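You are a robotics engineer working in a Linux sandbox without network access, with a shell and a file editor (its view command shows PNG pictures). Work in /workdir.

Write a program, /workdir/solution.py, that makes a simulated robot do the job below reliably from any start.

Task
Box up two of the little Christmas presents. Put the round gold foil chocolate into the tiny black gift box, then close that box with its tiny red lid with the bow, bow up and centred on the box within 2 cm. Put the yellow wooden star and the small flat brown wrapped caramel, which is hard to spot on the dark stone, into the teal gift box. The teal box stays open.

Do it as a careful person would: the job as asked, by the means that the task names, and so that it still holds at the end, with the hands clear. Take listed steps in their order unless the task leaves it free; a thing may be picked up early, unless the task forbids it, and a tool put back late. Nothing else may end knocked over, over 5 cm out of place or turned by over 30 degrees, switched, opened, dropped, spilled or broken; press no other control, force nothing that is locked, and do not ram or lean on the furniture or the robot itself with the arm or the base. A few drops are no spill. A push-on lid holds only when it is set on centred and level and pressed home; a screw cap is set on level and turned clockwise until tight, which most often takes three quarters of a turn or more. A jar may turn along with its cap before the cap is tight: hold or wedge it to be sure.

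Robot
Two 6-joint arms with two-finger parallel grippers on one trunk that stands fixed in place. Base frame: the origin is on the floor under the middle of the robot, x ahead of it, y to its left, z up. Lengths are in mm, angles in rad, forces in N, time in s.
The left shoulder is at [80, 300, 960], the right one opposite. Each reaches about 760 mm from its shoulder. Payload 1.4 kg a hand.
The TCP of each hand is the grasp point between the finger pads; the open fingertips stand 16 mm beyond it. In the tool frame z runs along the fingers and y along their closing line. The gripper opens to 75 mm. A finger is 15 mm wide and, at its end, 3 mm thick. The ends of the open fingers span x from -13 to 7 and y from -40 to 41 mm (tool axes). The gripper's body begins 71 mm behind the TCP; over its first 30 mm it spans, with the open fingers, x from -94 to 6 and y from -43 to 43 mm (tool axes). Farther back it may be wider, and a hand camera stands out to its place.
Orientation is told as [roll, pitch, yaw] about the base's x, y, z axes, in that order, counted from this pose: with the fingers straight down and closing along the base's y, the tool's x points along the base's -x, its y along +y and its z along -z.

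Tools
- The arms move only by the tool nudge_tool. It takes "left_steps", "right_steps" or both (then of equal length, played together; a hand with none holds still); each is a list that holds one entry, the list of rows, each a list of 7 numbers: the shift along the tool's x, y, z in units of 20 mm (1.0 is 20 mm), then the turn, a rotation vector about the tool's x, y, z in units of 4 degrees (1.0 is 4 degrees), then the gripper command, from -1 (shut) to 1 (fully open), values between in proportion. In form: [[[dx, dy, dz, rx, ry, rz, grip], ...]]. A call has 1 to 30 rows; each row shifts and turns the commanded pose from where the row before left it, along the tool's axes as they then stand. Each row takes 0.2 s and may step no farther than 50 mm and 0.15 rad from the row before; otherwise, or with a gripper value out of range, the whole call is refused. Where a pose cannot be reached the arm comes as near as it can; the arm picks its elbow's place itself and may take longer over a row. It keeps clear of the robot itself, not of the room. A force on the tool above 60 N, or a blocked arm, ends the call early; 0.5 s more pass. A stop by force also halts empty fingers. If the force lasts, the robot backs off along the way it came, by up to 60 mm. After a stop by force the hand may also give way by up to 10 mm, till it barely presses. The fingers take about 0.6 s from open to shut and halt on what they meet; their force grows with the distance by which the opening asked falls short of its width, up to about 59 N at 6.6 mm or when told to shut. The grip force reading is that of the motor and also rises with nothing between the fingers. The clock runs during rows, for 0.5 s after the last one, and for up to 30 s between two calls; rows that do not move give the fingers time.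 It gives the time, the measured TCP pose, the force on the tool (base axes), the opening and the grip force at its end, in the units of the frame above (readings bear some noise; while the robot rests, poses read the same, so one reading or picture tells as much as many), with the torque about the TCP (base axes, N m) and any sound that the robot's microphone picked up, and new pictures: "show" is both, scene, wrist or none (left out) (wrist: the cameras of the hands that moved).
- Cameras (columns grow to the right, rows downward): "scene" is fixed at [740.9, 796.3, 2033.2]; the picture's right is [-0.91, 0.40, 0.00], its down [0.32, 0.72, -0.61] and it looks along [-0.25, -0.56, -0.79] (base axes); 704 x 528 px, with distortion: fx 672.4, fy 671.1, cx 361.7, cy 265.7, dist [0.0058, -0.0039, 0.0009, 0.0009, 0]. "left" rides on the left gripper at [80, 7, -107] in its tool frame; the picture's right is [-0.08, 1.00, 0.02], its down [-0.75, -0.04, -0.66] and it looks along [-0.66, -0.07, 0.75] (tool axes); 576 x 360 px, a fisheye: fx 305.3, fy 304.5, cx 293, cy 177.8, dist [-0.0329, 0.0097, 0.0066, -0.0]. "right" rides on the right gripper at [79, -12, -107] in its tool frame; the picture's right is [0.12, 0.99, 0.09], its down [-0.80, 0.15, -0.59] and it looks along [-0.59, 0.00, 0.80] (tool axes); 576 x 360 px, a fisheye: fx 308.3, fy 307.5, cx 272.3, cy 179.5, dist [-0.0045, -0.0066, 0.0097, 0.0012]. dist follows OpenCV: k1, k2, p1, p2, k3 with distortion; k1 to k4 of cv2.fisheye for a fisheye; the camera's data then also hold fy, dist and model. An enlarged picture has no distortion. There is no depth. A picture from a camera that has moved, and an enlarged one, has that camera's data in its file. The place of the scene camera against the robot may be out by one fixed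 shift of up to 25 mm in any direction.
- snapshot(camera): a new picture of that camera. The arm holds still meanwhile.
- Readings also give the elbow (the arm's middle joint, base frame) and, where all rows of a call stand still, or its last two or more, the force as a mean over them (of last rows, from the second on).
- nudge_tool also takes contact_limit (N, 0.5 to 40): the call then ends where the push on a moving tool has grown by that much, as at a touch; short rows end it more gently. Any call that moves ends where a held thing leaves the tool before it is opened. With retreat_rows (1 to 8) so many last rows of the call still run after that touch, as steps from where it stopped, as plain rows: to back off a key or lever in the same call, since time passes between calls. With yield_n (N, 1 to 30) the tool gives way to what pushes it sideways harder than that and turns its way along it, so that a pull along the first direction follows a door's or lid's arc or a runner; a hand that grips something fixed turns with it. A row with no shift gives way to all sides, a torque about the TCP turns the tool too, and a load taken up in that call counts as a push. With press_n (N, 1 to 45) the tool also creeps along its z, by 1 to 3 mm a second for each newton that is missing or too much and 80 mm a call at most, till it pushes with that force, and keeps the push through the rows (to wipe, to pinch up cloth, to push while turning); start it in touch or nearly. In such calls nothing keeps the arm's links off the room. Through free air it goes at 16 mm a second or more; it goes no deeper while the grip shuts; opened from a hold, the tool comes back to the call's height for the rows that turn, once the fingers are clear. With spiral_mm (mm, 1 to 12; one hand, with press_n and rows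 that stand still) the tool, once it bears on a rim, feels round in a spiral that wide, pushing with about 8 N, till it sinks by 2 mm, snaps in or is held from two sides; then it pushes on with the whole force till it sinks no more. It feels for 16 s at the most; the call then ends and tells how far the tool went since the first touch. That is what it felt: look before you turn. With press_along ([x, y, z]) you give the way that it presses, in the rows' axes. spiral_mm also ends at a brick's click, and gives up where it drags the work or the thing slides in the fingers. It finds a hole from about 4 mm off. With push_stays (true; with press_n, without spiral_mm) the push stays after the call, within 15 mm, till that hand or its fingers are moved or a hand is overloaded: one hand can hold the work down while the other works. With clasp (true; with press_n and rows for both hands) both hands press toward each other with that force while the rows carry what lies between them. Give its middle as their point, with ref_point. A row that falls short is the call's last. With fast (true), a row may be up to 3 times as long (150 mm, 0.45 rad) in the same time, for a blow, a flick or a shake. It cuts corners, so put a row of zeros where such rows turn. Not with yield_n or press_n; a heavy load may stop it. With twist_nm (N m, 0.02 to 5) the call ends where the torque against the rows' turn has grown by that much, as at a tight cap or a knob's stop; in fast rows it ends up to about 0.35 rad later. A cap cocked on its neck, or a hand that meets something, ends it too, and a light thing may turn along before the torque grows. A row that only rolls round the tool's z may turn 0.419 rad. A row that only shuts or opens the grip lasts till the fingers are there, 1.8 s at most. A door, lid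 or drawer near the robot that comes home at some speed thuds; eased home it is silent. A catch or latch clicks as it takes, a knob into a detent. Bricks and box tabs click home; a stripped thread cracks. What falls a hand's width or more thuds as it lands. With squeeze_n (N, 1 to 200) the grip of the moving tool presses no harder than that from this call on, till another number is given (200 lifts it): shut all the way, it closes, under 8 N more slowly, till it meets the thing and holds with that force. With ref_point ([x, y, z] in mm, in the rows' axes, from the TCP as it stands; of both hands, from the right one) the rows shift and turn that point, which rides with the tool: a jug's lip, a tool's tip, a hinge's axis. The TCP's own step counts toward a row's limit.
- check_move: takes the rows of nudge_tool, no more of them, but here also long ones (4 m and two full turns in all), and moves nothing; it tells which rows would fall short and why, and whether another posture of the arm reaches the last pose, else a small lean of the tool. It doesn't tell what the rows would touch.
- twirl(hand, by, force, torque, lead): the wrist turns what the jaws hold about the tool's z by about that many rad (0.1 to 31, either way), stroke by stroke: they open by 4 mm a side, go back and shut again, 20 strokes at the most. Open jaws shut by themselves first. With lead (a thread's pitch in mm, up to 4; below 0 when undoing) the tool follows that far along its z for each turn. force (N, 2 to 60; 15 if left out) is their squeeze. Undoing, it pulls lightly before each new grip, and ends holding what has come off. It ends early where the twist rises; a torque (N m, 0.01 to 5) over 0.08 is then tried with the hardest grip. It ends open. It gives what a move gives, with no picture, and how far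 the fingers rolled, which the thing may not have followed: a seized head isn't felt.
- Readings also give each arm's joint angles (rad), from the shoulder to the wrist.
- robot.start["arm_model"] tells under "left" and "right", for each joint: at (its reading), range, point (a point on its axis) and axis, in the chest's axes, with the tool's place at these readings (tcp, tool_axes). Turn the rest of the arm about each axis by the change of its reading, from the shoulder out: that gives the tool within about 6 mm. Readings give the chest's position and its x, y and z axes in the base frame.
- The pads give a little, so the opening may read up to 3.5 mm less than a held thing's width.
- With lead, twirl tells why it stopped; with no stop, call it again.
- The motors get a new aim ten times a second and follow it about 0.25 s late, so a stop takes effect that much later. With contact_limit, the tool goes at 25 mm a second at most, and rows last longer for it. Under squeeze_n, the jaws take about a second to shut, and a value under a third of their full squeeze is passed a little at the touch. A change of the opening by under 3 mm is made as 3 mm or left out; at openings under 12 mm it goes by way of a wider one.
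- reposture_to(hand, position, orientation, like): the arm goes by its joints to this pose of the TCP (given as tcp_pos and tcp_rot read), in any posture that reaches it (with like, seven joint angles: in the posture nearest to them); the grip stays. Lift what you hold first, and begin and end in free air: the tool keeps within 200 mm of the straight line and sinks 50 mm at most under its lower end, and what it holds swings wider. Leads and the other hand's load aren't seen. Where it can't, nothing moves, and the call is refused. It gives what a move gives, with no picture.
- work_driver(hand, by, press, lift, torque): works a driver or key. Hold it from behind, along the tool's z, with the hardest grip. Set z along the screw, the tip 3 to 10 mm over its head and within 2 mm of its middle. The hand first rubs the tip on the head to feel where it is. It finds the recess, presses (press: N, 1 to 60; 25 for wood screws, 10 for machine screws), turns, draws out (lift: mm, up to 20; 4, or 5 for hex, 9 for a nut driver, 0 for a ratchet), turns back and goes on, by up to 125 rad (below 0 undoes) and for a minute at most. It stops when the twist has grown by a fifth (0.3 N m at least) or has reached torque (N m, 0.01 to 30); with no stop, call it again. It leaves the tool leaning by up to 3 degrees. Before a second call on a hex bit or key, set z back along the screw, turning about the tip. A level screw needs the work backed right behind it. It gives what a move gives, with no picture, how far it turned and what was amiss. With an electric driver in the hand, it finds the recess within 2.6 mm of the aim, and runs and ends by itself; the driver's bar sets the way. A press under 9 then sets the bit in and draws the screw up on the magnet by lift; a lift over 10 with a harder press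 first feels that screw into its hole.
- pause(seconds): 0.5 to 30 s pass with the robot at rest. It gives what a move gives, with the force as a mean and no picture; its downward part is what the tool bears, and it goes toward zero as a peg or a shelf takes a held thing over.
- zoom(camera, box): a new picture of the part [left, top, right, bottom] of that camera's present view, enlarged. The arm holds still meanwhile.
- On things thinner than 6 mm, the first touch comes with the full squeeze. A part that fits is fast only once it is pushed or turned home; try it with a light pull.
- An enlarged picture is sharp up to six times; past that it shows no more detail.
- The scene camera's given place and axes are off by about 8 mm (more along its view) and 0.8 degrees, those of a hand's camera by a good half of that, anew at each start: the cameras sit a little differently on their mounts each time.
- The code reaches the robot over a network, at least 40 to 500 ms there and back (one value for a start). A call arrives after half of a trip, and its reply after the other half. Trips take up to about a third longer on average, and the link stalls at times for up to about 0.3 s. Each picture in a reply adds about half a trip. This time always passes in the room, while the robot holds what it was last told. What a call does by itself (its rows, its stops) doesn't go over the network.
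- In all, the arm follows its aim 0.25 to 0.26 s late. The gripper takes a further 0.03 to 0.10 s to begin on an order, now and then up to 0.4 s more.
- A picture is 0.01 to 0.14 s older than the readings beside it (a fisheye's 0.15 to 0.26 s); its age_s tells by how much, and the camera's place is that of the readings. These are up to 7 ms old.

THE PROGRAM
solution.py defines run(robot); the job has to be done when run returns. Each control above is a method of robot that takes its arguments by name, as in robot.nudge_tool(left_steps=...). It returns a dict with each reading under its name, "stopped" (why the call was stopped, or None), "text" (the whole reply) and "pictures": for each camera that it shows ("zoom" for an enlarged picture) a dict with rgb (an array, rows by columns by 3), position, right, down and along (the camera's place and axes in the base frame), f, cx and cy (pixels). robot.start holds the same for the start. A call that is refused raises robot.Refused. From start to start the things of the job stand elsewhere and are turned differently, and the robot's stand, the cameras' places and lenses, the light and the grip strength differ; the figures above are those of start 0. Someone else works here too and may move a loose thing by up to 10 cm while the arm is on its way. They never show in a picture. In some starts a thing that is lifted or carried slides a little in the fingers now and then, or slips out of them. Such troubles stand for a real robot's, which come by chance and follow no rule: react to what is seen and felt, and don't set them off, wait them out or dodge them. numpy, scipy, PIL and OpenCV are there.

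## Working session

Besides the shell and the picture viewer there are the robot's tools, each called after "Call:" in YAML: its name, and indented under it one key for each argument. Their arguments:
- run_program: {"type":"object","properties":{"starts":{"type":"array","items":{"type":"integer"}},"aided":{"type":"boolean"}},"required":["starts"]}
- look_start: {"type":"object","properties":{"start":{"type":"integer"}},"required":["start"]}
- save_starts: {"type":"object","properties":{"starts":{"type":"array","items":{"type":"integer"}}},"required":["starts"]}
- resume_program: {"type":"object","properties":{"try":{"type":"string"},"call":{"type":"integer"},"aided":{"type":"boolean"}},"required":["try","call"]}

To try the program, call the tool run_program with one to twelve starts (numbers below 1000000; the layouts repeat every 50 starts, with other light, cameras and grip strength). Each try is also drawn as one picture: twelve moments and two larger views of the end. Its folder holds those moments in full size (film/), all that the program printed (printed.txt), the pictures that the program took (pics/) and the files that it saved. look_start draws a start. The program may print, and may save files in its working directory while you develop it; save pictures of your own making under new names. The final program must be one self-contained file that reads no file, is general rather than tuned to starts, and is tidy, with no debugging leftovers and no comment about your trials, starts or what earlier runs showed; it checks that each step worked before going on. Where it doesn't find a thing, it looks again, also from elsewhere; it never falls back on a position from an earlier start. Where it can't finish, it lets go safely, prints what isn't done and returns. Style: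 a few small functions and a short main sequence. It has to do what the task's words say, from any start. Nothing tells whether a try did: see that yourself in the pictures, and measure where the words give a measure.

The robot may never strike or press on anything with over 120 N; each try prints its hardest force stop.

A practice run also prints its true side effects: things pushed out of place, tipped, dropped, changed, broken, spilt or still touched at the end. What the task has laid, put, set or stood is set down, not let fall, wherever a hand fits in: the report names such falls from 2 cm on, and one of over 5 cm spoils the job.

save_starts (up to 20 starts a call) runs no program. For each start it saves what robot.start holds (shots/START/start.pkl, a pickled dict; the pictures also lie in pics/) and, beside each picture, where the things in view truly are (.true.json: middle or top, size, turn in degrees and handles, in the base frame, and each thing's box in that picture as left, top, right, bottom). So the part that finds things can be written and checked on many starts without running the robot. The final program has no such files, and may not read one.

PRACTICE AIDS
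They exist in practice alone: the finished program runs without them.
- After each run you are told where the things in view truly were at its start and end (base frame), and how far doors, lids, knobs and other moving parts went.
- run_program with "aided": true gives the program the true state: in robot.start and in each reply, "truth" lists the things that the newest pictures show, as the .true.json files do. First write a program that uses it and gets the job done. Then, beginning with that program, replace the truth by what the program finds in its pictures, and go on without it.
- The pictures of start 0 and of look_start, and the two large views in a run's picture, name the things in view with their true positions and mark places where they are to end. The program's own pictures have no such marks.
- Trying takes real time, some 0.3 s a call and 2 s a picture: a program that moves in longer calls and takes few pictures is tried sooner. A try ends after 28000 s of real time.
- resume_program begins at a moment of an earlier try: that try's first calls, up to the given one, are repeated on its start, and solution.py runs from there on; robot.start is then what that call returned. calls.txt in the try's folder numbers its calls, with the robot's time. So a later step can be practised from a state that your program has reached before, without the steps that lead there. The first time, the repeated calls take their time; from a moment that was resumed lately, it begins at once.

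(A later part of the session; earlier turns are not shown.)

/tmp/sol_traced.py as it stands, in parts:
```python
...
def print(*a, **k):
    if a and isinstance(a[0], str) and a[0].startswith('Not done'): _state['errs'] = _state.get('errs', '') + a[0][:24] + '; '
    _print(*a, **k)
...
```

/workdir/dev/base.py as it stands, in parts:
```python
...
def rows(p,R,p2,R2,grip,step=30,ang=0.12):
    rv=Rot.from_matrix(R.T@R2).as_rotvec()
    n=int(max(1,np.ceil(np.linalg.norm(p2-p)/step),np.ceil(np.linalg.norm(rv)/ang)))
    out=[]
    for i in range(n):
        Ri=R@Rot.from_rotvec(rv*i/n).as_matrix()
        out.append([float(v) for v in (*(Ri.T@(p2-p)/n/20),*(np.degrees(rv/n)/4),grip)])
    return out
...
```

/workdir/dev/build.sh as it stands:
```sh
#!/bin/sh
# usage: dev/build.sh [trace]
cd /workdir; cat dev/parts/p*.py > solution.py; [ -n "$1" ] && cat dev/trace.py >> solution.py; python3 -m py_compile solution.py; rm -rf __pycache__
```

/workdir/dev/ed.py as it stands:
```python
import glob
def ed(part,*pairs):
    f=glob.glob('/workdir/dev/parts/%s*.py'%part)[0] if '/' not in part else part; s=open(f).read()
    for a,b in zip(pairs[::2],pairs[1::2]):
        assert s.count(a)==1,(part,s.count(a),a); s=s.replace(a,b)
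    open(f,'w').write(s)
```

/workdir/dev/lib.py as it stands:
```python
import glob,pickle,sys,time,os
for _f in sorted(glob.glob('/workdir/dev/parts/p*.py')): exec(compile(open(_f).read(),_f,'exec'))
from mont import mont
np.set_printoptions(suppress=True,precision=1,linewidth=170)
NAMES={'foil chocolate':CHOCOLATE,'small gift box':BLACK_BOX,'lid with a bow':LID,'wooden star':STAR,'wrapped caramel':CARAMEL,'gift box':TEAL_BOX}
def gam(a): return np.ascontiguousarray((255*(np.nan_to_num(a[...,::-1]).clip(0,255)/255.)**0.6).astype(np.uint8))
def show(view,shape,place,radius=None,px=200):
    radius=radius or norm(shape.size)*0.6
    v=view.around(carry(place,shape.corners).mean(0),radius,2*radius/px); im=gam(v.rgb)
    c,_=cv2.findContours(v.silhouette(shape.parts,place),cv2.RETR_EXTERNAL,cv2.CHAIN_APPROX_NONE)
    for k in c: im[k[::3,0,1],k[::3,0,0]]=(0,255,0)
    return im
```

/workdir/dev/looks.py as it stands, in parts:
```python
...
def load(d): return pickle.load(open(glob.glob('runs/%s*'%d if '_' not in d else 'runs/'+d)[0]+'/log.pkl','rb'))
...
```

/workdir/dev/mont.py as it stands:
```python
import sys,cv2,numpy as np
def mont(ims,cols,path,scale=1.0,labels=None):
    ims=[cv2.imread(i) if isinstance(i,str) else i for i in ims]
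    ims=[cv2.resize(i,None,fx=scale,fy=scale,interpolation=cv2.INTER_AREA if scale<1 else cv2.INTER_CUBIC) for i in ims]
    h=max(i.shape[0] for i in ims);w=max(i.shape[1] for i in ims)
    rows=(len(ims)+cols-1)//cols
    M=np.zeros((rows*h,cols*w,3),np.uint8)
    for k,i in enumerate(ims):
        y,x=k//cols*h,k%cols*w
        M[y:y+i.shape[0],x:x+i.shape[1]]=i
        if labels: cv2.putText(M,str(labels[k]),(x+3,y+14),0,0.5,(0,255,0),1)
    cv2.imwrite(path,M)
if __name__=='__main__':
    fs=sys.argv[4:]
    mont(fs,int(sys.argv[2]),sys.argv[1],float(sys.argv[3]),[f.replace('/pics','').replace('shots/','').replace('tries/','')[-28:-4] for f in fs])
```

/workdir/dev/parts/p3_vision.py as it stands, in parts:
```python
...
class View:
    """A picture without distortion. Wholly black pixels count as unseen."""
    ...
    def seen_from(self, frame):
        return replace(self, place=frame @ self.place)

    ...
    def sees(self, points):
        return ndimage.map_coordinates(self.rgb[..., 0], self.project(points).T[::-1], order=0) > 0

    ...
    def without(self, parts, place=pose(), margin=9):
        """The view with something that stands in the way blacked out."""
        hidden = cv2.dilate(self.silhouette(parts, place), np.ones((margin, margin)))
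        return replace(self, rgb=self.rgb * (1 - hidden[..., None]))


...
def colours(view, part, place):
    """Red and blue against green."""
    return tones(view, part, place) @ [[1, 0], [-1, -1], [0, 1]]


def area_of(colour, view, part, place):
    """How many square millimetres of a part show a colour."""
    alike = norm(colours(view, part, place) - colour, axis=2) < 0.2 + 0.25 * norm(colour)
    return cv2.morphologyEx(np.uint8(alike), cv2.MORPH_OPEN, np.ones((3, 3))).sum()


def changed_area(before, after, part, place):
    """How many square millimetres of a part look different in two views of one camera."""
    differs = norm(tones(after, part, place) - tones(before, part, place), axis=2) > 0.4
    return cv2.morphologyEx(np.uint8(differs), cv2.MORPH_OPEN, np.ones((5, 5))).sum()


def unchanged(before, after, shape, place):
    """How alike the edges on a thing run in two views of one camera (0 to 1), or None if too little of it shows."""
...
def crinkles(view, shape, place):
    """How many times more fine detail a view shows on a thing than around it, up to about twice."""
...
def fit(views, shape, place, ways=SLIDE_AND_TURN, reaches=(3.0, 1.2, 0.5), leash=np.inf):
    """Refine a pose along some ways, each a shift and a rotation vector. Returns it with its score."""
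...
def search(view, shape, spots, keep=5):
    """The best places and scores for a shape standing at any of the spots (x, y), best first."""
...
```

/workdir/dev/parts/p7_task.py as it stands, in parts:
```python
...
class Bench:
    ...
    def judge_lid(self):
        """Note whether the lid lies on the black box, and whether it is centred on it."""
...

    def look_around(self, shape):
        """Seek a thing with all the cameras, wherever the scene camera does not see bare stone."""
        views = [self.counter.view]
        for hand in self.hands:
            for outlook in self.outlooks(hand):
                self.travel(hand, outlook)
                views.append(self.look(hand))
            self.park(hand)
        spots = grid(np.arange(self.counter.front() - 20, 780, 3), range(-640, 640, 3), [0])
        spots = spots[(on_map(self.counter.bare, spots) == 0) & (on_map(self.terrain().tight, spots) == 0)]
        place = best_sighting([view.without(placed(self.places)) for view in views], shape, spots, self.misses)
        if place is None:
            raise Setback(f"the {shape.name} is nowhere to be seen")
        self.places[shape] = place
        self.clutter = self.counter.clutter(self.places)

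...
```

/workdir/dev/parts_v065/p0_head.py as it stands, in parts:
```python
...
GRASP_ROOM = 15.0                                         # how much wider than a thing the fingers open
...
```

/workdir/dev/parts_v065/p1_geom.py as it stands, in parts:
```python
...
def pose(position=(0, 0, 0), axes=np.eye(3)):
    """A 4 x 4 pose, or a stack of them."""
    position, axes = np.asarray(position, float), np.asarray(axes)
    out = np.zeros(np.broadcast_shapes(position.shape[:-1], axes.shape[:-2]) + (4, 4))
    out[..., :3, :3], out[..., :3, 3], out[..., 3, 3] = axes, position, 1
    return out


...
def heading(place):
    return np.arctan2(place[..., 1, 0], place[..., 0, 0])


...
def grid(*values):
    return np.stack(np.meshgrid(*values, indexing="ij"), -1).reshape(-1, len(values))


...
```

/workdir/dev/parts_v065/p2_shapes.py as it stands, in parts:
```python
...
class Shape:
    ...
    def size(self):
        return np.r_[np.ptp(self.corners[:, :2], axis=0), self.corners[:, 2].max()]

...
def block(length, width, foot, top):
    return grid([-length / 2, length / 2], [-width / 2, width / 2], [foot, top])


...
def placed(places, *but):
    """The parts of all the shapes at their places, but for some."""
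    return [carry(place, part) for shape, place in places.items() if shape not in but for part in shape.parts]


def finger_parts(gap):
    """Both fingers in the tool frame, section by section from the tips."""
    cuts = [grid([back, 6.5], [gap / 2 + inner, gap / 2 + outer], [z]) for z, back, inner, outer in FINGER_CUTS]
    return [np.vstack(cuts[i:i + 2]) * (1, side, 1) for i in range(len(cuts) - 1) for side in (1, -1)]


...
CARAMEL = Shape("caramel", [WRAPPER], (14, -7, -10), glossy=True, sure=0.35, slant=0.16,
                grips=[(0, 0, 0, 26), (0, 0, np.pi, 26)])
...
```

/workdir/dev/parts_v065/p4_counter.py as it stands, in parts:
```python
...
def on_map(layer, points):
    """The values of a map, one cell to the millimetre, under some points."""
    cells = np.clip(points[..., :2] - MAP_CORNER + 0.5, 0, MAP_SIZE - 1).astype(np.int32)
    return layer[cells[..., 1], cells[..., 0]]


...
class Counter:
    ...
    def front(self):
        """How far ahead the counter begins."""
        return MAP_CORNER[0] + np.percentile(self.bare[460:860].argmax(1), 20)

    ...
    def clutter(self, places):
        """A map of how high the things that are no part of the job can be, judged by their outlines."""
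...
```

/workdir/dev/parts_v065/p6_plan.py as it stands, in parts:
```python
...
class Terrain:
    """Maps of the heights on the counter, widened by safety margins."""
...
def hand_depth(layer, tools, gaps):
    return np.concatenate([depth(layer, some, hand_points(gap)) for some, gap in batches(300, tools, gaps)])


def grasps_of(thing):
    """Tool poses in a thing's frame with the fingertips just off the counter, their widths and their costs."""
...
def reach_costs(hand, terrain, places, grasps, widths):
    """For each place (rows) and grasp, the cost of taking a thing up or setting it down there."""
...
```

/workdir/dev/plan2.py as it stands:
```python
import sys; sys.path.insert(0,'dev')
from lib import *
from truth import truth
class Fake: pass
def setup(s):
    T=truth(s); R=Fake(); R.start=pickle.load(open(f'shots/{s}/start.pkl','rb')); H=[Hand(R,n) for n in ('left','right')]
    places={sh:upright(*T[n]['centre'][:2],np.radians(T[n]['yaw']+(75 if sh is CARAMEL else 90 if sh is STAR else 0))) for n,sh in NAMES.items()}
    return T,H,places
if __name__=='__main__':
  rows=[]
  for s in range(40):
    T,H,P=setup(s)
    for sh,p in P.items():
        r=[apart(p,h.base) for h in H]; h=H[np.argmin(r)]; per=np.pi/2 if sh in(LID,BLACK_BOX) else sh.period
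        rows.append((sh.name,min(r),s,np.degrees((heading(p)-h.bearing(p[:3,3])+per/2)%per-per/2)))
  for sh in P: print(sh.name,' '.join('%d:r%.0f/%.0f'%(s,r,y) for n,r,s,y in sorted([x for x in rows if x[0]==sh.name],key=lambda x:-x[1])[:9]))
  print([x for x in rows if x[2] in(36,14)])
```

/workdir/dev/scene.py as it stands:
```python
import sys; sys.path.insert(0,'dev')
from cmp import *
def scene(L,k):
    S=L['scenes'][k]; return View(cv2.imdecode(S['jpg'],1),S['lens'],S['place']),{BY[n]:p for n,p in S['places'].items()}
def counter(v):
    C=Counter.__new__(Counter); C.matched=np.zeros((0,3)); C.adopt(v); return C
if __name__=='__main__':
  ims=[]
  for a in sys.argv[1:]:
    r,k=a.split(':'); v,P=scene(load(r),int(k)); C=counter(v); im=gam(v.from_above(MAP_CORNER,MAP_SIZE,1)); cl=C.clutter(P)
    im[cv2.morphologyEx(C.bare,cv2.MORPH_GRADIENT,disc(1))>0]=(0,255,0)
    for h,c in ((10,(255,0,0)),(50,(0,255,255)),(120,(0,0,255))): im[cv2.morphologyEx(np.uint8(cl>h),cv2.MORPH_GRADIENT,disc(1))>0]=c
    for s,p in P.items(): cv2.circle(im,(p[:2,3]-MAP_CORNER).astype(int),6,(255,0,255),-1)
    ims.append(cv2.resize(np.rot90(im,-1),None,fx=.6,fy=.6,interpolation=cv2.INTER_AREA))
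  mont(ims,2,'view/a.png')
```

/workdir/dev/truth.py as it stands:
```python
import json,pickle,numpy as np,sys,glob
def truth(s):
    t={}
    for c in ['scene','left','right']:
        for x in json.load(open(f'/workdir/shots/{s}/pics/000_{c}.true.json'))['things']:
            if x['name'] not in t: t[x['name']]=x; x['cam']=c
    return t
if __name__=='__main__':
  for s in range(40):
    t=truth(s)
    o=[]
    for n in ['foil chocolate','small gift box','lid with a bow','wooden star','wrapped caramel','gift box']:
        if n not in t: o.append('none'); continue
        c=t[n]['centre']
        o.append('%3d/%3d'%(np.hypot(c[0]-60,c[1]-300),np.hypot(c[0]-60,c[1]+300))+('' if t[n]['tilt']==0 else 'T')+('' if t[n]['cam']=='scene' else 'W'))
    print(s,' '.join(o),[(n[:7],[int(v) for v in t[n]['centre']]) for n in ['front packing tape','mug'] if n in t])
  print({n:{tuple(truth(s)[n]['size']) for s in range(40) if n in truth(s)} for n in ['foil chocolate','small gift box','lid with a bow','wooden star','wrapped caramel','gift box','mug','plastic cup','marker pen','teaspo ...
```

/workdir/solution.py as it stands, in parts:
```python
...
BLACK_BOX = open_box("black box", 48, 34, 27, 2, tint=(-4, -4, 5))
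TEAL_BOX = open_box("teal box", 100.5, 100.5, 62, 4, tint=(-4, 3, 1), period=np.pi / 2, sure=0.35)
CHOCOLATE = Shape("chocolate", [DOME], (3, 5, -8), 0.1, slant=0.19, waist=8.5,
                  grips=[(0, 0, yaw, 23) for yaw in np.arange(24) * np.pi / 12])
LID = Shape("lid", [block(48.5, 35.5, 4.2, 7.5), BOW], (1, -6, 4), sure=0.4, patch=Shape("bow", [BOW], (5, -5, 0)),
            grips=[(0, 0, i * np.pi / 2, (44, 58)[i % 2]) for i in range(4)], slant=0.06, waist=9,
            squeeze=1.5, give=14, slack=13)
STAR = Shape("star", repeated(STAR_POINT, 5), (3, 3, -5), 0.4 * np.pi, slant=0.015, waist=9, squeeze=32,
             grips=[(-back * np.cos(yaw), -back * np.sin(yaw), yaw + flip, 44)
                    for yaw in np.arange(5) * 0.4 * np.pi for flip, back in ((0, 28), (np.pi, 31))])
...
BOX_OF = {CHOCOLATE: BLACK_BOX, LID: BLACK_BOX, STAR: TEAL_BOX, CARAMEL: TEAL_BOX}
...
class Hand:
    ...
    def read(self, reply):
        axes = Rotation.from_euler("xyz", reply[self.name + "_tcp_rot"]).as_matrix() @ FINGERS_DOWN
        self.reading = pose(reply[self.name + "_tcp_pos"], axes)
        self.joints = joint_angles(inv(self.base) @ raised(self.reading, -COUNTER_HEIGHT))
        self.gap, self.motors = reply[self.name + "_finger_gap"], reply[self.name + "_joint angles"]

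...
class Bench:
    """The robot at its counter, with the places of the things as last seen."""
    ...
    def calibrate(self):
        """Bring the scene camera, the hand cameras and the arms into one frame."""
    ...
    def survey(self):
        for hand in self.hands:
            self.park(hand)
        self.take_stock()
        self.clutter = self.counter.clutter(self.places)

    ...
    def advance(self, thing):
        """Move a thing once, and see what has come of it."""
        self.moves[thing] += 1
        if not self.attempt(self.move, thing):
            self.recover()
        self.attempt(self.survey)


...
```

```bash
cd /workdir && cat dev/around.py; cat > dev/around3.py <<'E'
import sys; sys.path.insert(0,'dev')
from scene import *
L=load('067_start208'); v,P=scene(L,0); C=counter(v); old,P0=scene(load('065_start208'),-2)
old=replace(old.without(CARAMEL.parts,P0[CARAMEL]),place=v.place)
views=[v]+[View(cv2.imdecode(l['jpg'],1),l['lens'],l['eye']).without(finger_parts(l['gap'])).seen_from(l['place']) for l in L['looks'] if l['tag']=='look_around'][:6]
spots = grid(np.arange(C.front() - 20, 780, 3), range(-640, 640, 3), [0])
spots = spots[(on_map(C.bare, spots) == 0) & (on_map(Terrain(C.clutter(P),P).tight, spots) == 0)]
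views=[view.without(placed(P)) for view in views]; shape=CARAMEL; rows=[]
for index,view in enumerate(views):
  for place,score in search(view, shape, spots[view.sees(spots), :2]):
    if score>shape.sure+0.05:
        others = [fit([w], shape, place, reaches=(3.0, 1.2), leash=15)[1] for w in views[:index] + views[index + 1:] if w.sees(place[None, :3, 3])[0]]
        c=crinkles(view,shape,place); u=unchanged(old,views[0],shape,place)
        rows.append((score+.5*max(others,default=0)+.3*c,index,*place[:2,3],score,max(others,default=0),c,-9 if u is None else u))
for r in sorted(rows)[::-1][:16]: print('%.2f v%d (%.0f %.0f) s%.2f o%.2f c%.2f u%.2f'%r)
E
python dev/around3.py 2>&1 | tail -18
```

```text
import sys,glob,builtins,time; sys.path.insert(0,'dev')
from scene import *
from multiprocessing import Pool
G=Counter.find.__globals__
rec={}
def mx(*a,**k):
    if 'key' in k: rec['l']=sorted([(k['key'](f),f) for f in a[0]],key=lambda x:-x[0]); return rec['l'][0][1]
    return builtins.max(*a,**k)
G['max']=mx
def one(r):
    L=load(r); v,P=scene(L,0); C=counter(v)
    for k in range(len(L['scenes'])):
        for s,p in L['scenes'][k]['places'].items(): P.setdefault(BY[s],p)
    P.setdefault(STAR,upright(421.6,255.2,0))
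    views=[v]
    for l in L['looks'][10:16]:
        g=View(cv2.imdecode(l['jpg'],1),l['lens'],l['eye']).without(finger_parts(l['gap']))
        fix=C.recognise(g.seen_from(l['place']))
        if fix: views.append(fix[0])
    o=r+' %d'%len(views)
    for shape in (TEAL_BOX, STAR, LID, BLACK_BOX, CHOCOLATE, CARAMEL):
        t=P[shape]; Q={s:p for s,p in P.items() if s is not shape}; rec['l']=[]
        spots = grid(np.arange(C.front() - 20, 830, 3), range(-640, 640, 3), [0])
        spots = spots[(on_map(C.bare, spots) == 0) & (on_map(Terrain(np.zeros(C.bare.shape,np.float32),Q).tight, spots) == 0)]
        p=best_sighting([w.without(placed(Q)) for w in views],shape,spots,[])
        good=[m for m,f in rec['l'] if apart(f[1],t)<12]; bad=[m for m,f in rec['l'] if apart(f[1],t)>=25]
        o+=' | %s %.2f/%.2f'%(shape.name[:4],builtins.max(good,default=0),builtins.max(bad,default=0))
    return o
if __name__=='__main__':
    for s in Pool(2).imap(one,[p[5:-8] for a in sys.argv[1:] for p in sorted(glob.glob(f'runs/{a}*/log.pkl'))]): print(s,flush=True)
1.44 v1 (776 131) s0.53 o0.50 c2.20 u0.97
1.42 v4 (711 -388) s0.59 o0.34 c2.20 u0.93
1.40 v0 (692 -524) s0.65 o0.18 c2.20 u1.00
1.38 v0 (526 273) s0.61 o0.22 c2.20 u0.88
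1.34 v0 (693 -512) s0.57 o0.22 c2.20 u1.00
1.34 v2 (486 152) s0.68 o0.00 c2.20 u-9.00
1.33 v2 (486 153) s0.67 o0.00 c2.20 u-9.00
1.31 v2 (780 122) s0.55 o0.50 c1.69 u0.98
1.30 v4 (766 -553) s0.46 o0.37 c2.20 u1.00
1.25 v5 (751 -351) s0.80 o0.21 c1.17 u0.91
1.19 v5 (724 -342) s0.77 o0.18 c1.10 u0.91
1.18 v5 (723 -342) s0.75 o0.19 c1.12 u0.90
1.18 v6 (661 595) s0.52 o0.00 c2.20 u-9.00
1.17 v0 (680 -605) s0.41 o0.19 c2.20 u1.00
1.16 v0 (677 -512) s0.52 o-0.04 c2.20 u1.00
1.16 v6 (668 608) s0.50 o0.00 c2.20 u-9.00
```

```bash
cd /workdir && python - <<'E'
import sys; sys.path.insert(0,'dev')
from ed import ed
ed('p3','''def crinkles(view,''','''def is_new(background, view, shape, place):
    """Whether a match can be the thing: what a view without it, if there is one, already shows is something else."""
    return not background or (unchanged(background, view, shape, place) or 0) < 0.55


def crinkles(view,''',
'''def best_sighting(views, shape, spots, misses):
    """The place that one view shows clearly and another bears out best, or None. Each miss counts against a place."""
''','''def best_sighting(views, shape, spots, background, misses):
    """The place that one view shows clearly and another bears out best, or None. The scene camera's comes first."""
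''',
'''            for place, score in search(view, shape, spots[view.sees(spots), :2]) if score > shape.sure + 0.05]
''','''            for place, score in search(view, shape, spots[view.sees(spots), :2])
            if score > shape.sure + 0.05 and is_new(background, views[0], shape, place)]
''')
ed('p4','last=None, earlier=None, misses=()','last=None, background=None, misses=()',
'''        Out of sight, it stays at its last place. What an earlier view already shows elsewhere is another thing,
        and each miss, where the fingers felt nothing, counts against a place.
''','''        Out of sight, it stays at its last place. Each miss, where the fingers felt nothing, counts against a place.
''','''(earlier and unchanged(earlier, view, shape, place) or 0) < 0.55]''','''is_new(background, view, shape, place)]''')
ed('p7','''        self.places, self.colours = {}, {}
''','''        self.places = {}
        self.colours, self.backgrounds = {}, {}    # of each thing that has been felt: its colour, a view without it
''',
'''        earlier, last, self.places = self.counter.view, self.places, {}
''','''        last, self.places = self.places, {}
''',
'''            place = self.on_counter(shape, last.get(shape), earlier)
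            if self.is_inside(shape, place, last.get(shape), earlier):
''','''            place = self.on_counter(shape, last.get(shape))
            if self.is_inside(shape, place, last.get(shape)):
''',
'''                self.judge_lid()

    def on_counter(self, shape, last, earlier):
        """The best match on the counter for a thing, given its last place and the view of that time."""
''','''                self.judge_lid()
        self.backgrounds.update(dict.fromkeys(self.packed, self.counter.view))

    def on_counter(self, shape, last):
        """The best match on the counter for a thing, given its last place."""
''',
'tracked and earlier, self.misses','self.backgrounds.get(shape), self.misses',
'def is_inside(self, thing, place, last, earlier):','def is_inside(self, thing, place, last):',
'''        mouth = block(*box.size[:2] - 5, box.size[2], box.size[2])
        shown = area_of(self.colours[thing], self.counter.view, mouth, self.places[box])
''','''        view, mouth = self.counter.view, block(*box.size[:2] - 5, box.size[2], box.size[2])
        shown = area_of(self.colours[thing], view, mouth, self.places[box])
''','changed_area(earlier, self.counter.view, mouth','changed_area(self.backgrounds[thing], view, mouth',
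'''range(-640, 640, 3), [0])''','''range(-560, 560, 3), [0])''',
'''        place = best_sighting([view.without(placed(self.places)) for view in views], shape, spots, self.misses)
''','''        views = [view.without(placed(self.places)) for view in views]
        place = best_sighting(views, shape, spots, self.backgrounds.get(shape), self.misses)
''',
'''        hand.load, hand.width = thing, max(width, first_gap)
''','''        self.backgrounds[thing] = self.counter.view.without(thing.parts, place)
        hand.load, hand.width = thing, max(width, first_gap)
''')
E
python - <<'E'
import sys; sys.path.insert(0,'dev')
from truth import truth
from lib import NAMES
import numpy as np
P=np.array([truth(s)[n]['centre'][:2] for s in range(40) for n in NAMES]); print(P.min(0),P.max(0))
E
```

```text
[ 393. -492.] [759. 446.]
```

```bash
cd /workdir && sed -i 's/780, 3), range(-560, 560, 3)/780, 3), range(-600, 600, 3)/' dev/parts/p7* && cat > dev/h208.py <<'E'
import sys; sys.path.insert(0,'dev')
from scene import *
L=load('065_start208'); S=L['scenes'][-2]; C=L['scenes'][-1]['colours']
src=''.join(open(f).read() for f in sorted(glob.glob('dev/parts/p*')))
h='''

def run(robot):
    class R:
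        def __getattr__(s,n): return getattr(robot,n)
    r=R(); r.start={**robot.pause(seconds=0.5),'pictures':robot.snapshot(camera='scene')['pictures']}
    BY={s.name:s for s in (*BOX_OF,TEAL_BOX,BLACK_BOX)}
    bench = Bench(r); bench.calibrate()
    bench.colours={BY[n]:np.array(c) for n,c in %r.items()}
    bench.places={BY[n]:np.array(c) for n,c in %r.items()}
    bench.backgrounds=dict.fromkeys(BOX_OF,bench.counter.view)
    bench.packed={CHOCOLATE,LID,STAR}; bench.moves[CARAMEL]=4
    bench.survey()
    for thing in iter(bench.next_thing, None):
        bench.advance(thing)
    for thing, box in BOX_OF.items():
        if thing not in bench.packed: print('Not done', thing.name)
''' % ({n:c.tolist() for n,c in C.items()},{n:p.tolist() for n,p in S['places'].items()})
open('solution.py','w').write(src+h+open('dev/trace.py').read())
E
python dev/h208.py
```

```text
(no output)
```

Call:
resume_program:
  try: "065_start208"
  call: 303

```text
start 208: the program ran to its end; ended at 654 s after 101 calls; force stops 0; side effects: caramel bar was dropped, not set down; wrapped caramel was let fall 8 cm into its place; picture: runs/068_start208/film.png
truly, at the start (base frame, mm): foil chocolate middle [501.0, -145.0, 916.0], turned -64.0 degrees; small gift box middle [496.0, -301.0, 921.0], turned 163.0 degrees; lid with a bow middle [485.0, 329.0, 917.0], turned -137.0 degrees; wooden star middle [423.0, -242.0, 915.0], turned 37.0 degrees; gift box middle [494.0, 214.0, 938.0], turned -21.0 degrees; wrapped caramel middle [427.0, 77.0, 917.0], turned 1.0 degrees; front packing tape middle [624.0, -326.0, 992.0], turned -89.0 degrees; marker pen middle [677.0, -127.0, 916.0], turned -99.0 degrees; mug middle [600.0, 328.0, 956.0], turned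 -165.0 degrees; top kitchen chest drawer middle [629.0, -29.0, 775.0], slid to 0.0 (shut 0.0, open 585.0); box lid middle [470.0, -646.0, 928.0], turned -135.0 degrees; marker cap middle [729.0, -136.0, 915.0], turned -99.0 degrees
truly, at the end (base frame, mm): small gift box middle [496.0, -301.0, 921.0], turned 163.0 degrees; lid with a bow middle [496.0, -300.0, 942.0], turned 163.0 degrees; wooden star middle [492.0, 219.0, 919.0], turned 38.0 degrees; gift box middle [494.0, 214.0, 938.0], turned -21.0 degrees; wrapped caramel middle [486.0, 139.0, 917.0], turned 86.0 degrees; box lid middle [470.0, -646.0, 928.0], turned -135.0 degrees
truly, parts that move: top kitchen chest drawer slides from 0 (shut) to 585 (open) mm: 0 at the start, 0 to 0 on the way, 0 at the end; second kitchen chest drawer slides from 0 (shut) to 585 (open) mm: 0 at the start, 0 to 0 on the way, 0 at the end
                                                                                                                                                                                                                                                                                                                                                                                                                                                                                                                                                                                                                                                                                                                                                                                                                                                                                                                                                                                                                                                                                                                                                                                                                                                                                                                                                                                                                                                                                                                                                   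                                                                                                                                                                                                                                                                                                                                                                                                                                                                                                                                                                                                                                                                                                                                                                                                                                                   Not done;  #74 no hand can bring the caramel to the teal box; #83 no hand can bring the caramel to the teal box; #92 no hand can bring the caramel to the teal box;  real 225 s cpu 80 mb 262
```

```bash
cd /workdir && dev/build.sh t; cat > dev/wall.py <<'E'
import sys; sys.path.insert(0,'dev')
from scene import *
from plan2 import setup
L=load('068_start208'); v,P=scene(L,-1); C=counter(v); cl=C.clutter(P); _,H,_=setup(8)
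print({s.name:np.round(np.r_[p[:2,3],np.degrees(heading(p))]) for s,p in P.items()})
T=Terrain(cl,{s:p for s,p in P.items() if s is not CARAMEL}); g,w,a=grasps_of(CARAMEL); box=P[TEAL_BOX]
print('in box frame',(inv(box)@P[CARAMEL])[:2,3])
for thing in (CARAMEL,STAR,LID,CHOCOLATE):
  g,w,a=grasps_of(thing)
  for d in (0,4,8,12,16,24):
    p=pose(-(d+(thing.size[1]-26)/2)*box[:3,0])@P[CARAMEL]
    print(thing.name,d,[np.round((reach_costs(h,T,p[None],g,w)+a).min(),1) for h in H], 'least depth',np.round(hand_depth(T.tight,p@g,w+GRASP_ROOM).min(),1),np.round(hand_depth(T.tight,p@g,w+6).min(),1))
E
python dev/wall.py
```

```text
{'teal box': array([495., 222.,  70.]), 'star': array([492., 223.,  55.]), 'lid': array([ 502., -290.,  155.]), 'black box': array([ 502., -292.,  163.]), 'chocolate': array([ 503., -292.,   74.]), 'caramel': array([488., 149., 155.])}
in box frame [-70.7 -18.8]
caramel 0 [np.float64(inf), np.float64(inf)] least depth 43.4 45.5
caramel 4 [np.float64(inf), np.float64(inf)] least depth 43.4 -0.1
caramel 8 [np.float64(13.2), np.float64(17.7)] least depth 1.4 -1.5
caramel 12 [np.float64(7.4), np.float64(12.8)] least depth -1.5 -1.5
caramel 16 [np.float64(7.3), np.float64(12.8)] least depth -1.5 -3.0
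caramel 24 [np.float64(2.2), np.float64(8.5)] least depth -3.0 -3.0
star 0 [np.float64(0.3), np.float64(0.7)] least depth -3.0 -3.0
star 4 [np.float64(0.1), np.float64(0.7)] least depth -3.0 -3.0
star 8 [np.float64(0.1), np.float64(0.7)] least depth -3.0 -3.0
star 12 [np.float64(0.0), np.float64(0.6)] least depth -3.0 -3.0
star 16 [np.float64(0.0), np.float64(0.4)] least depth -3.0 -3.0
star 24 [np.float64(0.0), np.float64(0.4)] least depth -3.0 -3.0
lid 0 [np.float64(1.8), np.float64(1.0)] least depth -3.0 -3.0
lid 4 [np.float64(1.8), np.float64(0.9)] least depth -3.0 -3.0
lid 8 [np.float64(1.8), np.float64(0.7)] least depth -3.0 -3.0
lid 12 [np.float64(1.8), np.float64(0.7)] least depth -3.0 -3.0
lid 16 [np.float64(1.8), np.float64(0.7)] least depth -3.0 -3.0
lid 24 [np.float64(1.8), np.float64(0.7)] least depth -3.0 -3.0
chocolate 0 [np.float64(3.6), np.float64(3.1)] least depth -3.0 -3.0
chocolate 4 [np.float64(2.1), np.float64(1.0)] least depth -3.0 -3.0
chocolate 8 [np.float64(1.4), np.float64(1.0)] least depth -3.0 -3.0
chocolate 12 [np.float64(1.0), np.float64(1.0)] least depth -3.0 -3.0
chocolate 16 [np.float64(0.7), np.float64(0.7)] least depth -3.0 -3.0
chocolate 24 [np.float64(0.4), np.float64(0.7)] least depth -3.0 -3.0
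```

Call:
run_program:
  starts: [208,114,127,165,109,231,232,233,234,235,237,238]

```text
start 208: the program ran to its end; ended at 534 s after 354 calls; force stops 0; side effects: none; picture: runs/069_start208/film.png
truly, at the start (base frame, mm): foil chocolate middle [501.0, -145.0, 916.0], turned -64.0 degrees; small gift box middle [496.0, -301.0, 921.0], turned 163.0 degrees; lid with a bow middle [485.0, 329.0, 917.0], turned -137.0 degrees; wooden star middle [423.0, -242.0, 915.0], turned 37.0 degrees; gift box middle [494.0, 214.0, 938.0], turned -21.0 degrees; wrapped caramel middle [427.0, 77.0, 917.0], turned 1.0 degrees; front packing tape middle [624.0, -326.0, 992.0], turned -89.0 degrees; marker pen middle [677.0, -127.0, 916.0], turned -99.0 degrees; mug middle [600.0, 328.0, 956.0], turned -165.0 degrees; top kitchen chest drawer middle [629.0, -29.0, 775.0], slid to 0.0 (shut 0.0, open 585.0); box lid middle [470.0, -646.0, 928.0], turned -135.0 degrees; marker cap middle [729.0, -136.0, 915.0], turned -99.0 degrees
truly, at the end (base frame, mm): foil chocolate middle [495.0, -304.0, 920.0], turned -173.0 degrees; small gift box middle [495.0, -301.0, 921.0], turned 164.0 degrees; lid with a bow middle [495.0, -301.0, 942.0], turned 164.0 degrees; wooden star middle [531.0, 186.0, 919.0], turned 34.0 degrees; gift box middle [534.0, 182.0, 938.0], turned -23.0 degrees; wrapped caramel middle [537.0, 183.0, 937.0], turned 136.0 degrees; box lid middle [470.0, -646.0, 928.0], turned -135.0 degrees
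truly, parts that move: top kitchen chest drawer slides from 0 (shut) to 585 (open) mm: 0 at the start, 0 to 0 on the way, 0 at the end; second kitchen chest drawer slides from 0 (shut) to 585 (open) mm: 0 at the start, 0 to 0 on the way, 0 at the end
                                                                                                                                                                                                                                                                                                                                                                                                                                                                                                                                                                                                                                                                                                                                                                                                                                                                                                                                                                                                                                                                                                                                                                                                                                                                                                                                                                                                                                                                                                                                                                                                                                                                                                                                                                                                                                                                                                                                                                                                                                                                                                                                                                                                                                    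                                                                                                                                                                                                                                                                                    #277 the caramel is creeping out of the fingers;  real 929 s cpu 157 mb 306

start 114: the program ran to its end; ended at 477 s after 345 calls; force stops 0; side effects: none; picture: runs/069_start114/film.png
truly, at the start (base frame, mm): foil chocolate middle [579.0, -162.0, 910.0], turned 95.0 degrees; small gift box middle [571.0, -349.0, 915.0], turned 177.0 degrees; lid with a bow middle [710.0, -285.0, 911.0], turned -79.0 degrees; wooden star middle [558.0, 305.0, 909.0], turned 95.0 degrees; gift box middle [612.0, 148.0, 932.0], turned -32.0 degrees; wrapped caramel middle [527.0, 6.0, 911.0], turned -14.0 degrees; front packing tape middle [767.0, -348.0, 986.0], turned -90.0 degrees; mug middle [792.0, 329.0, 950.0], turned -69.0 degrees; marker pen middle [825.0, -150.0, 910.0], turned -100.0 degrees
truly, at the end (base frame, mm): foil chocolate middle [532.0, -294.0, 914.0], turned 160.0 degrees; small gift box middle [528.0, -295.0, 915.0], turned 172.0 degrees; lid with a bow middle [530.0, -296.0, 938.0], turned -6.0 degrees; wooden star middle [602.0, 149.0, 913.0], turned 83.0 degrees; gift box middle [612.0, 148.0, 932.0], turned -32.0 degrees; wrapped caramel middle [616.0, 146.0, 931.0], turned -61.0 degrees
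truly, parts that move: top kitchen chest drawer slides from 0 (shut) to 585 (open) mm: 0 at the start, 0 to 0 on the way, 0 at the end; second kitchen chest drawer slides from 0 (shut) to 585 (open) mm: 0 at the start, 0 to 0 on the way, 0 at the end
                                                                                                                                                                                                                                                                                                                                                                                                                                                                                                                                                                                                                                                                                                                                                                                                                                                                                                                                                                                                                                                                                                                                                                                                                                                                                                                                                                                                                                                                                                                                                                                                                                                                                                                                                                                                                                                                                                                                                                                                                                                                                                                                                                                                                                    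                                                                                                                                                                                                                                                         #76 the black box is not where it was; #244 the caramel is not where it was;  real 759 s cpu 95 mb 302

start 127: the program ran to its end; ended at 355 s after 254 calls; force stops 0; side effects: none; picture: runs/069_start127/film.png
truly, at the start (base frame, mm): foil chocolate middle [580.0, -50.0, 912.0], turned 132.0 degrees; small gift box middle [594.0, -413.0, 916.0], turned 90.0 degrees; lid with a bow middle [634.0, -305.0, 913.0], turned 65.0 degrees; wooden star middle [534.0, 343.0, 911.0], turned -29.0 degrees; gift box middle [653.0, 120.0, 934.0], turned 2.0 degrees; wrapped caramel middle [556.0, 133.0, 912.0], turned -11.0 degrees; mug middle [767.0, 275.0, 952.0], turned -127.0 degrees; front packing tape middle [763.0, -374.0, 988.0], turned -91.0 degrees; marker pen middle [824.0, -177.0, 912.0], turned -101.0 degrees
truly, at the end (base frame, mm): foil chocolate middle [592.0, -413.0, 916.0], turned 104.0 degrees; small gift box middle [594.0, -413.0, 916.0], turned 90.0 degrees; lid with a bow middle [593.0, -413.0, 937.0], turned 90.0 degrees; wooden star middle [659.0, 119.0, 915.0], turned -76.0 degrees; gift box middle [653.0, 120.0, 934.0], turned 2.0 degrees; wrapped caramel middle [653.0, 113.0, 932.0], turned -87.0 degrees
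truly, parts that move: top kitchen chest drawer slides from 0 (shut) to 585 (open) mm: 0 at the start, 0 to 0 on the way, 0 at the end; second kitchen chest drawer slides from 0 (shut) to 585 (open) mm: 0 at the start, 0 to 0 on the way, 0 at the end
                                                                                                                                                                                                                                                                                                                                                                                                                                                                                                                                                                                                                                                                                                                                                                                                                                                                                                                                                                                                                                                                                                                                                                                                                                                                                                                                                                                                                                                                                                                                                                                                                                                                                                                                                                                                                                                                                                                                                                                                                                                                                                                                                                                                                                    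                                                                                                                                                                                                                                                                                                    #101 the lid is not where it was;  real 647 s cpu 78 mb 284

start 165: the program ran to its end; ended at 289 s after 225 calls; force stops 0; side effects: none; picture: runs/069_start165/film.png
truly, at the start (base frame, mm): foil chocolate middle [425.0, 28.0, 926.0], turned -58.0 degrees; small gift box middle [618.0, -302.0, 931.0], turned -118.0 degrees; lid with a bow middle [586.0, -82.0, 927.0], turned 143.0 degrees; wooden star middle [519.0, 422.0, 925.0], turned -72.0 degrees; gift box middle [602.0, 165.0, 948.0], turned 0.0 degrees; wrapped caramel middle [477.0, 96.0, 927.0], turned -138.0 degrees; front packing tape middle [690.0, -227.0, 1002.0], turned -83.0 degrees; box lid middle [629.0, -556.0, 938.0], turned -111.0 degrees
truly, at the end (base frame, mm): foil chocolate middle [621.0, -305.0, 930.0], turned -94.0 degrees; small gift box middle [620.0, -303.0, 931.0], turned -119.0 degrees; lid with a bow middle [621.0, -305.0, 954.0], turned 61.0 degrees; wooden star middle [607.0, 160.0, 929.0], turned -135.0 degrees; gift box middle [602.0, 165.0, 948.0], turned 0.0 degrees; wrapped caramel middle [604.0, 167.0, 947.0], turned -115.0 degrees
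truly, parts that move: top kitchen chest drawer slides from 0 (shut) to 585 (open) mm: 0 at the start, 0 to 0 on the way, 0 at the end; second kitchen chest drawer slides from 0 (shut) to 585 (open) mm: 0 at the start, 0 to 0 on the way, 0 at the end; filter tap handle turns from 0 (shut) to 90 (open) degrees: -0 at the start, -0 to -0 on the way, -0 at the end
                                                                                                                                                                                                                                                                                                                                                                                                                                                                                                                                                                                                                                                                                                                                                                                                                                                                                                                                                                                                                                                                                                                                                                                                                                                                                                                                                                                                                                                                                                                                                                                                                                                                                                                                                                                                                                                                                                                                                                                                                                                                                                                   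                                                                                                                                                                                                                                                                                                                                                                                                                                                        real 485 s cpu 60 mb 281

start 109: the program ran to its end; ended at 503 s after 275 calls; force stops 0; side effects: caramel bar was dropped, not set down; wrapped caramel was let fall 5 cm into its place; picture: runs/069_start109/film.png
truly, at the start (base frame, mm): foil chocolate middle [530.0, -28.0, 925.0], turned -8.0 degrees; small gift box middle [525.0, -146.0, 930.0], turned 61.0 degrees; lid with a bow middle [615.0, -416.0, 926.0], turned 40.0 degrees; wooden star middle [638.0, 358.0, 924.0], turned -129.0 degrees; gift box middle [606.0, 216.0, 947.0], turned 13.0 degrees; wrapped caramel middle [514.0, 62.0, 926.0], turned 105.0 degrees; front packing tape middle [758.0, -312.0, 1001.0], turned -89.0 degrees; mug middle [760.0, 285.0, 966.0], turned -129.0 degrees; box lid middle [590.0, -685.0, 937.0], turned -97.0 degrees; marker pen middle [811.0, -112.0, 925.0], turned -99.0 degrees
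truly, at the end (base frame, mm): foil chocolate middle [524.0, -146.0, 929.0], turned -53.0 degrees; small gift box middle [525.0, -146.0, 930.0], turned 61.0 degrees; lid with a bow middle [526.0, -147.0, 951.0], turned 61.0 degrees; wooden star middle [597.0, 213.0, 928.0], turned 153.0 degrees; gift box middle [606.0, 216.0, 947.0], turned 14.0 degrees; wrapped caramel middle [617.0, 230.0, 946.0], turned -149.0 degrees
truly, parts that move: top kitchen chest drawer slides from 0 (shut) to 585 (open) mm: 0 at the start, 0 to 0 on the way, 0 at the end; second kitchen chest drawer slides from 0 (shut) to 585 (open) mm: 0 at the start, 0 to 0 on the way, 0 at the end
                                                                                                                                                                                                                                                                                                                                                                                                                                                                                                                                                                                                                                                                                                                                                                                                                                                                                                                                                                                                                                                                                                                                                                                                                                                                                                                                                                                                                                                                                                                                                                                                                                                                                                                                                                                      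                                                                                                                                                                                                                                                                                                                                                                                                                                                                                                                                                                                                                                                                                                                                             #261 the caramel has left the fingers;  real 729 s cpu 97 mb 287

start 231: the program ran to its end; ended at 552 s after 394 calls; force stops 0; side effects: none; picture: runs/069_start231/film.png
truly, at the start (base frame, mm): foil chocolate middle [578.0, -151.0, 921.0], turned -42.0 degrees; small gift box middle [545.0, 237.0, 925.0], turned -103.0 degrees; lid with a bow middle [662.0, -354.0, 922.0], turned 67.0 degrees; wooden star middle [544.0, -368.0, 920.0], turned -113.0 degrees; gift box middle [707.0, 93.0, 943.0], turned 74.0 degrees; wrapped caramel middle [538.0, 61.0, 921.0], turned -33.0 degrees; front packing tape middle [724.0, -380.0, 997.0], turned -94.0 degrees; mug middle [766.0, 280.0, 961.0], turned -151.0 degrees; marker pen middle [795.0, -186.0, 921.0], turned -104.0 degrees; top kitchen chest drawer middle [755.0, -84.0, 780.0], slid to 0.0 (shut 0.0, open 585.0)
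truly, at the end (base frame, mm): foil chocolate middle [545.0, 235.0, 925.0], turned -7.0 degrees; small gift box middle [545.0, 237.0, 925.0], turned -103.0 degrees; lid with a bow middle [548.0, 236.0, 947.0], turned 78.0 degrees; wooden star middle [723.0, 88.0, 924.0], turned -121.0 degrees; gift box middle [712.0, 92.0, 943.0], turned 75.0 degrees; wrapped caramel middle [711.0, 85.0, 941.0], turned -113.0 degrees
truly, parts that move: top kitchen chest drawer slides from 0 (shut) to 585 (open) mm: 0 at the start, 0 to 0 on the way, 0 at the end; second kitchen chest drawer slides from 0 (shut) to 585 (open) mm: 0 at the start, 0 to 0 on the way, 0 at the end
                                                                                                                                                                                                                                                                                                                                                                                                                                                                                                                                                                                                                                                                                                                                                                                                                                                                                                                                                                                                                                                                                                                                                                                                                                                                                                                                                                                                                                                                                                                                                                                                                                                                                                                                                                                          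                                                                                                                                                                                                                                                                                                                                                                                                                                                                                                                                                                                                                                                                                                                                                                                real 870 s cpu 107 mb 320

start 232: the program ran to its end; ended at 369 s after 271 calls; force stops 0; side effects: none; picture: runs/069_start232/film.png
truly, at the start (base frame, mm): foil chocolate middle [592.0, -282.0, 911.0], turned 142.0 degrees; small gift box middle [529.0, -304.0, 916.0], turned -27.0 degrees; lid with a bow middle [466.0, -254.0, 912.0], turned -137.0 degrees; wooden star middle [574.0, 267.0, 910.0], turned -137.0 degrees; gift box middle [489.0, 115.0, 933.0], turned -103.0 degrees; wrapped caramel middle [480.0, -38.0, 912.0], turned -59.0 degrees; front packing tape middle [675.0, -393.0, 987.0], turned -93.0 degrees; mug middle [773.0, 186.0, 952.0], turned -98.0 degrees; marker pen middle [745.0, -199.0, 911.0], turned -103.0 degrees
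truly, at the end (base frame, mm): foil chocolate middle [530.0, -304.0, 915.0], turned 168.0 degrees; small gift box middle [529.0, -304.0, 916.0], turned -27.0 degrees; lid with a bow middle [530.0, -306.0, 939.0], turned 152.0 degrees; wooden star middle [492.0, 111.0, 914.0], turned -176.0 degrees; gift box middle [489.0, 115.0, 933.0], turned -103.0 degrees; wrapped caramel middle [482.0, 114.0, 932.0], turned -35.0 degrees
truly, parts that move: top kitchen chest drawer slides from 0 (shut) to 585 (open) mm: 0 at the start, 0 to 0 on the way, 0 at the end; second kitchen chest drawer slides from 0 (shut) to 585 (open) mm: 0 at the start, 0 to 0 on the way, 0 at the end
                                                                                                                                                                                                                                                                                                                                                                                                                                                                                                                                                                                                                                                                                                                                                                                                                                                                                                                                                                                                                                                                                                                                                                                                                                                                                                                                                                                                                                                                                                                                                                                                                                                                                                                                                                                  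                                                                                                                                                                                                                                                                                                                                                                                                                                                                                                                                                                                                                                                                                                                                                #211 the caramel has left the fingers;  real 715 s cpu 121 mb 287

start 233: the program ran to its end; ended at 495 s after 338 calls; force stops 0; side effects: none; picture: runs/069_start233/film.png
truly, at the start (base frame, mm): foil chocolate middle [415.0, -24.0, 919.0], turned 148.0 degrees; small gift box middle [505.0, 342.0, 924.0], turned -179.0 degrees; lid with a bow middle [588.0, -179.0, 920.0], turned 122.0 degrees; wooden star middle [404.0, -465.0, 919.0], turned 6.0 degrees; gift box middle [577.0, 166.0, 942.0], turned 98.0 degrees; wrapped caramel middle [535.0, -55.0, 920.0], turned 180.0 degrees; front packing tape middle [628.0, -362.0, 996.0], turned -95.0 degrees; marker pen middle [702.0, -169.0, 919.0], turned -105.0 degrees; top kitchen chest drawer middle [664.0, -66.0, 779.0], slid to 0.0 (shut 0.0, open 585.0)
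truly, at the end (base frame, mm): foil chocolate middle [507.0, 345.0, 923.0], turned -105.0 degrees; small gift box middle [505.0, 342.0, 924.0], turned -179.0 degrees; lid with a bow middle [504.0, 343.0, 947.0], turned 178.0 degrees; wooden star middle [566.0, 168.0, 923.0], turned 77.0 degrees; gift box middle [577.0, 166.0, 942.0], turned 98.0 degrees; wrapped caramel middle [578.0, 165.0, 940.0], turned 80.0 degrees; box lid middle [481.0, -684.0, 932.0], turned -92.0 degrees
truly, parts that move: top kitchen chest drawer slides from 0 (shut) to 585 (open) mm: 0 at the start, 0 to 0 on the way, 0 at the end; second kitchen chest drawer slides from 0 (shut) to 585 (open) mm: 0 at the start, 0 to 0 on the way, 0 at the end
                                                                                                                                                                                                                                                                                                                                                                                                                                                                                                                                                                                                                                                                                                                                                                                                                                                                                                                                                                                                                                                                                                                                                                                                                                                                                                                                                                                                                                                                                                                                                                                                                                                                                                                           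                                                                                                                                                                                                                                                                                                                                                                                                                                                                                                                                                                                                                                                                                                                                                                                                                                                real 753 s cpu 92 mb 304

start 234: the program ran to its end; ended at 356 s after 244 calls; force stops 0; side effects: none; picture: runs/069_start234/film.png
truly, at the start (base frame, mm): foil chocolate middle [590.0, -214.0, 911.0], turned -126.0 degrees; small gift box middle [596.0, 32.0, 916.0], turned 173.0 degrees; lid with a bow middle [527.0, -316.0, 912.0], turned 30.0 degrees; wooden star middle [557.0, 413.0, 911.0], turned -52.0 degrees; gift box middle [559.0, 236.0, 934.0], turned -134.0 degrees; wrapped caramel middle [491.0, 82.0, 912.0], turned 150.0 degrees; front packing tape middle [739.0, -257.0, 988.0], turned -88.0 degrees; mug middle [727.0, 406.0, 952.0], turned -145.0 degrees
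truly, at the end (base frame, mm): foil chocolate middle [597.0, 32.0, 915.0], turned -81.0 degrees; small gift box middle [597.0, 32.0, 916.0], turned 173.0 degrees; lid with a bow middle [597.0, 32.0, 937.0], turned -7.0 degrees; wooden star middle [604.0, 279.0, 915.0], turned -89.0 degrees; gift box middle [600.0, 275.0, 934.0], turned -134.0 degrees; wrapped caramel middle [597.0, 275.0, 932.0], turned 106.0 degrees
truly, parts that move: top kitchen chest drawer slides from 0 (shut) to 585 (open) mm: 0 at the start, 0 to 0 on the way, 0 at the end; second kitchen chest drawer slides from 0 (shut) to 585 (open) mm: 0 at the start, 0 to 0 on the way, 0 at the end
                                                                                                                                                                                                                                                                                                                                                                                                                                                                                                                                                                                                                                                                                                                                                                                                                                                                                                                                                                                                                                                                                                                                                                                                                                                                                                                                                                                                                                                                                                                                                                                                                                                                                                                                                                                          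                                                                                                                                                                                                                                                                                                                                                                                                                                                                                                                                                                                                                                                                                                                                                                                 real 673 s cpu 94 mb 282

start 235: the program ran to its end; ended at 342 s after 248 calls; force stops 0; side effects: none; picture: runs/069_start235/film.png
truly, at the start (base frame, mm): foil chocolate middle [498.0, -12.0, 914.0], turned -22.0 degrees; small gift box middle [522.0, -204.0, 919.0], turned 48.0 degrees; lid with a bow middle [683.0, -327.0, 915.0], turned 169.0 degrees; wooden star middle [538.0, 307.0, 913.0], turned -115.0 degrees; gift box middle [708.0, 144.0, 936.0], turned -150.0 degrees; wrapped caramel middle [609.0, 39.0, 915.0], turned 81.0 degrees; front packing tape middle [751.0, -309.0, 990.0], turned -88.0 degrees; box lid middle [602.0, -639.0, 926.0], turned -122.0 degrees; mug middle [804.0, 281.0, 954.0], turned -142.0 degrees; marker pen middle [803.0, -109.0, 914.0], turned -98.0 degrees
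truly, at the end (base frame, mm): foil chocolate middle [520.0, -205.0, 918.0], turned -84.0 degrees; small gift box middle [522.0, -204.0, 919.0], turned 49.0 degrees; lid with a bow middle [521.0, -205.0, 940.0], turned -131.0 degrees; wooden star middle [707.0, 144.0, 917.0], turned -72.0 degrees; gift box middle [707.0, 142.0, 936.0], turned -150.0 degrees; wrapped caramel middle [712.0, 147.0, 935.0], turned 84.0 degrees
truly, parts that move: top kitchen chest drawer slides from 0 (shut) to 585 (open) mm: 0 at the start, 0 to 0 on the way, 0 at the end; second kitchen chest drawer slides from 0 (shut) to 585 (open) mm: 0 at the start, 0 to 0 on the way, 0 at the end
                                                                                                                                                                                                                                                                                                                                                                                                                                                                                                                                                                                                                                                                                                                                                                                                                                                                                                                                                                                                                                                                                                                                                                                                                                                                                                                                                                                                                                                                                                                                                                                                                                                                                                                                                                                    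                                                                                                                                                                                                                                                                                                                                                                                                                                                                                                                                                                                                                                                                                                                                                   #152 the star is not where it was;  real 625 s cpu 92 mb 282

start 237: the program ran to its end; ended at 388 s after 286 calls; force stops 0; side effects: none; picture: runs/069_start237/film.png
truly, at the start (base frame, mm): foil chocolate middle [580.0, -157.0, 928.0], turned -144.0 degrees; small gift box middle [433.0, -46.0, 933.0], turned -46.0 degrees; lid with a bow middle [434.0, -398.0, 929.0], turned 54.0 degrees; wooden star middle [429.0, 345.0, 927.0], turned 165.0 degrees; gift box middle [630.0, 166.0, 950.0], turned 3.0 degrees; wrapped caramel middle [420.0, 34.0, 929.0], turned 164.0 degrees; front packing tape middle [643.0, -286.0, 1004.0], turned -89.0 degrees; box lid middle [509.0, -669.0, 940.0], turned -95.0 degrees; top kitchen chest drawer middle [651.0, 11.0, 787.0], slid to 0.0 (shut 0.0, open 585.0); mug middle [723.0, 313.0, 969.0], turned -78.0 degrees; marker pen middle [699.0, -87.0, 928.0], turned -99.0 degrees
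truly, at the end (base frame, mm): foil chocolate middle [435.0, -45.0, 932.0], turned -143.0 degrees; small gift box middle [433.0, -46.0, 933.0], turned -46.0 degrees; lid with a bow middle [434.0, -45.0, 954.0], turned 134.0 degrees; wooden star middle [622.0, 167.0, 931.0], turned -143.0 degrees; gift box middle [630.0, 169.0, 950.0], turned 2.0 degrees; wrapped caramel middle [634.0, 167.0, 947.0], turned 22.0 degrees; box lid middle [509.0, -669.0, 940.0], turned -95.0 degrees
truly, parts that move: top kitchen chest drawer slides from 0 (shut) to 585 (open) mm: 0 at the start, 0 to 0 on the way, 0 at the end; second kitchen chest drawer slides from 0 (shut) to 585 (open) mm: 0 at the start, 0 to 0 on the way, 0 at the end
                                                                                                                                                                                                                                                                                                                                                                                                                                                                                                                                                                                                                                                                                                                                                                                                                                                                                                                                                                                                                                                                                                                                                                                                                                                                                                                                                                                                                                                                                                                                                                                                                                                                                                                           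                                                                                                                                                                                                                                                                                                                                                                                                                                                                                                                                                                                                                                                                                                                                                                 #199 the caramel has left the fingers; #235 the caramel has left the fingers;  real 620 s cpu 78 mb 282

start 238: the program ran to its end; ended at 334 s after 216 calls; force stops 0; side effects: none; picture: runs/069_start238/film.png
truly, at the start (base frame, mm): foil chocolate middle [457.0, -135.0, 913.0], turned 172.0 degrees; small gift box middle [393.0, -241.0, 918.0], turned -113.0 degrees; lid with a bow middle [515.0, -433.0, 914.0], turned 60.0 degrees; wooden star middle [407.0, 323.0, 912.0], turned 176.0 degrees; gift box middle [417.0, 143.0, 935.0], turned -6.0 degrees; wrapped caramel middle [519.0, -25.0, 914.0], turned 82.0 degrees; box lid middle [411.0, -752.0, 925.0], turned -136.0 degrees; mug middle [645.0, 212.0, 953.0], turned -161.0 degrees; front packing tape middle [597.0, -376.0, 989.0], turned -92.0 degrees
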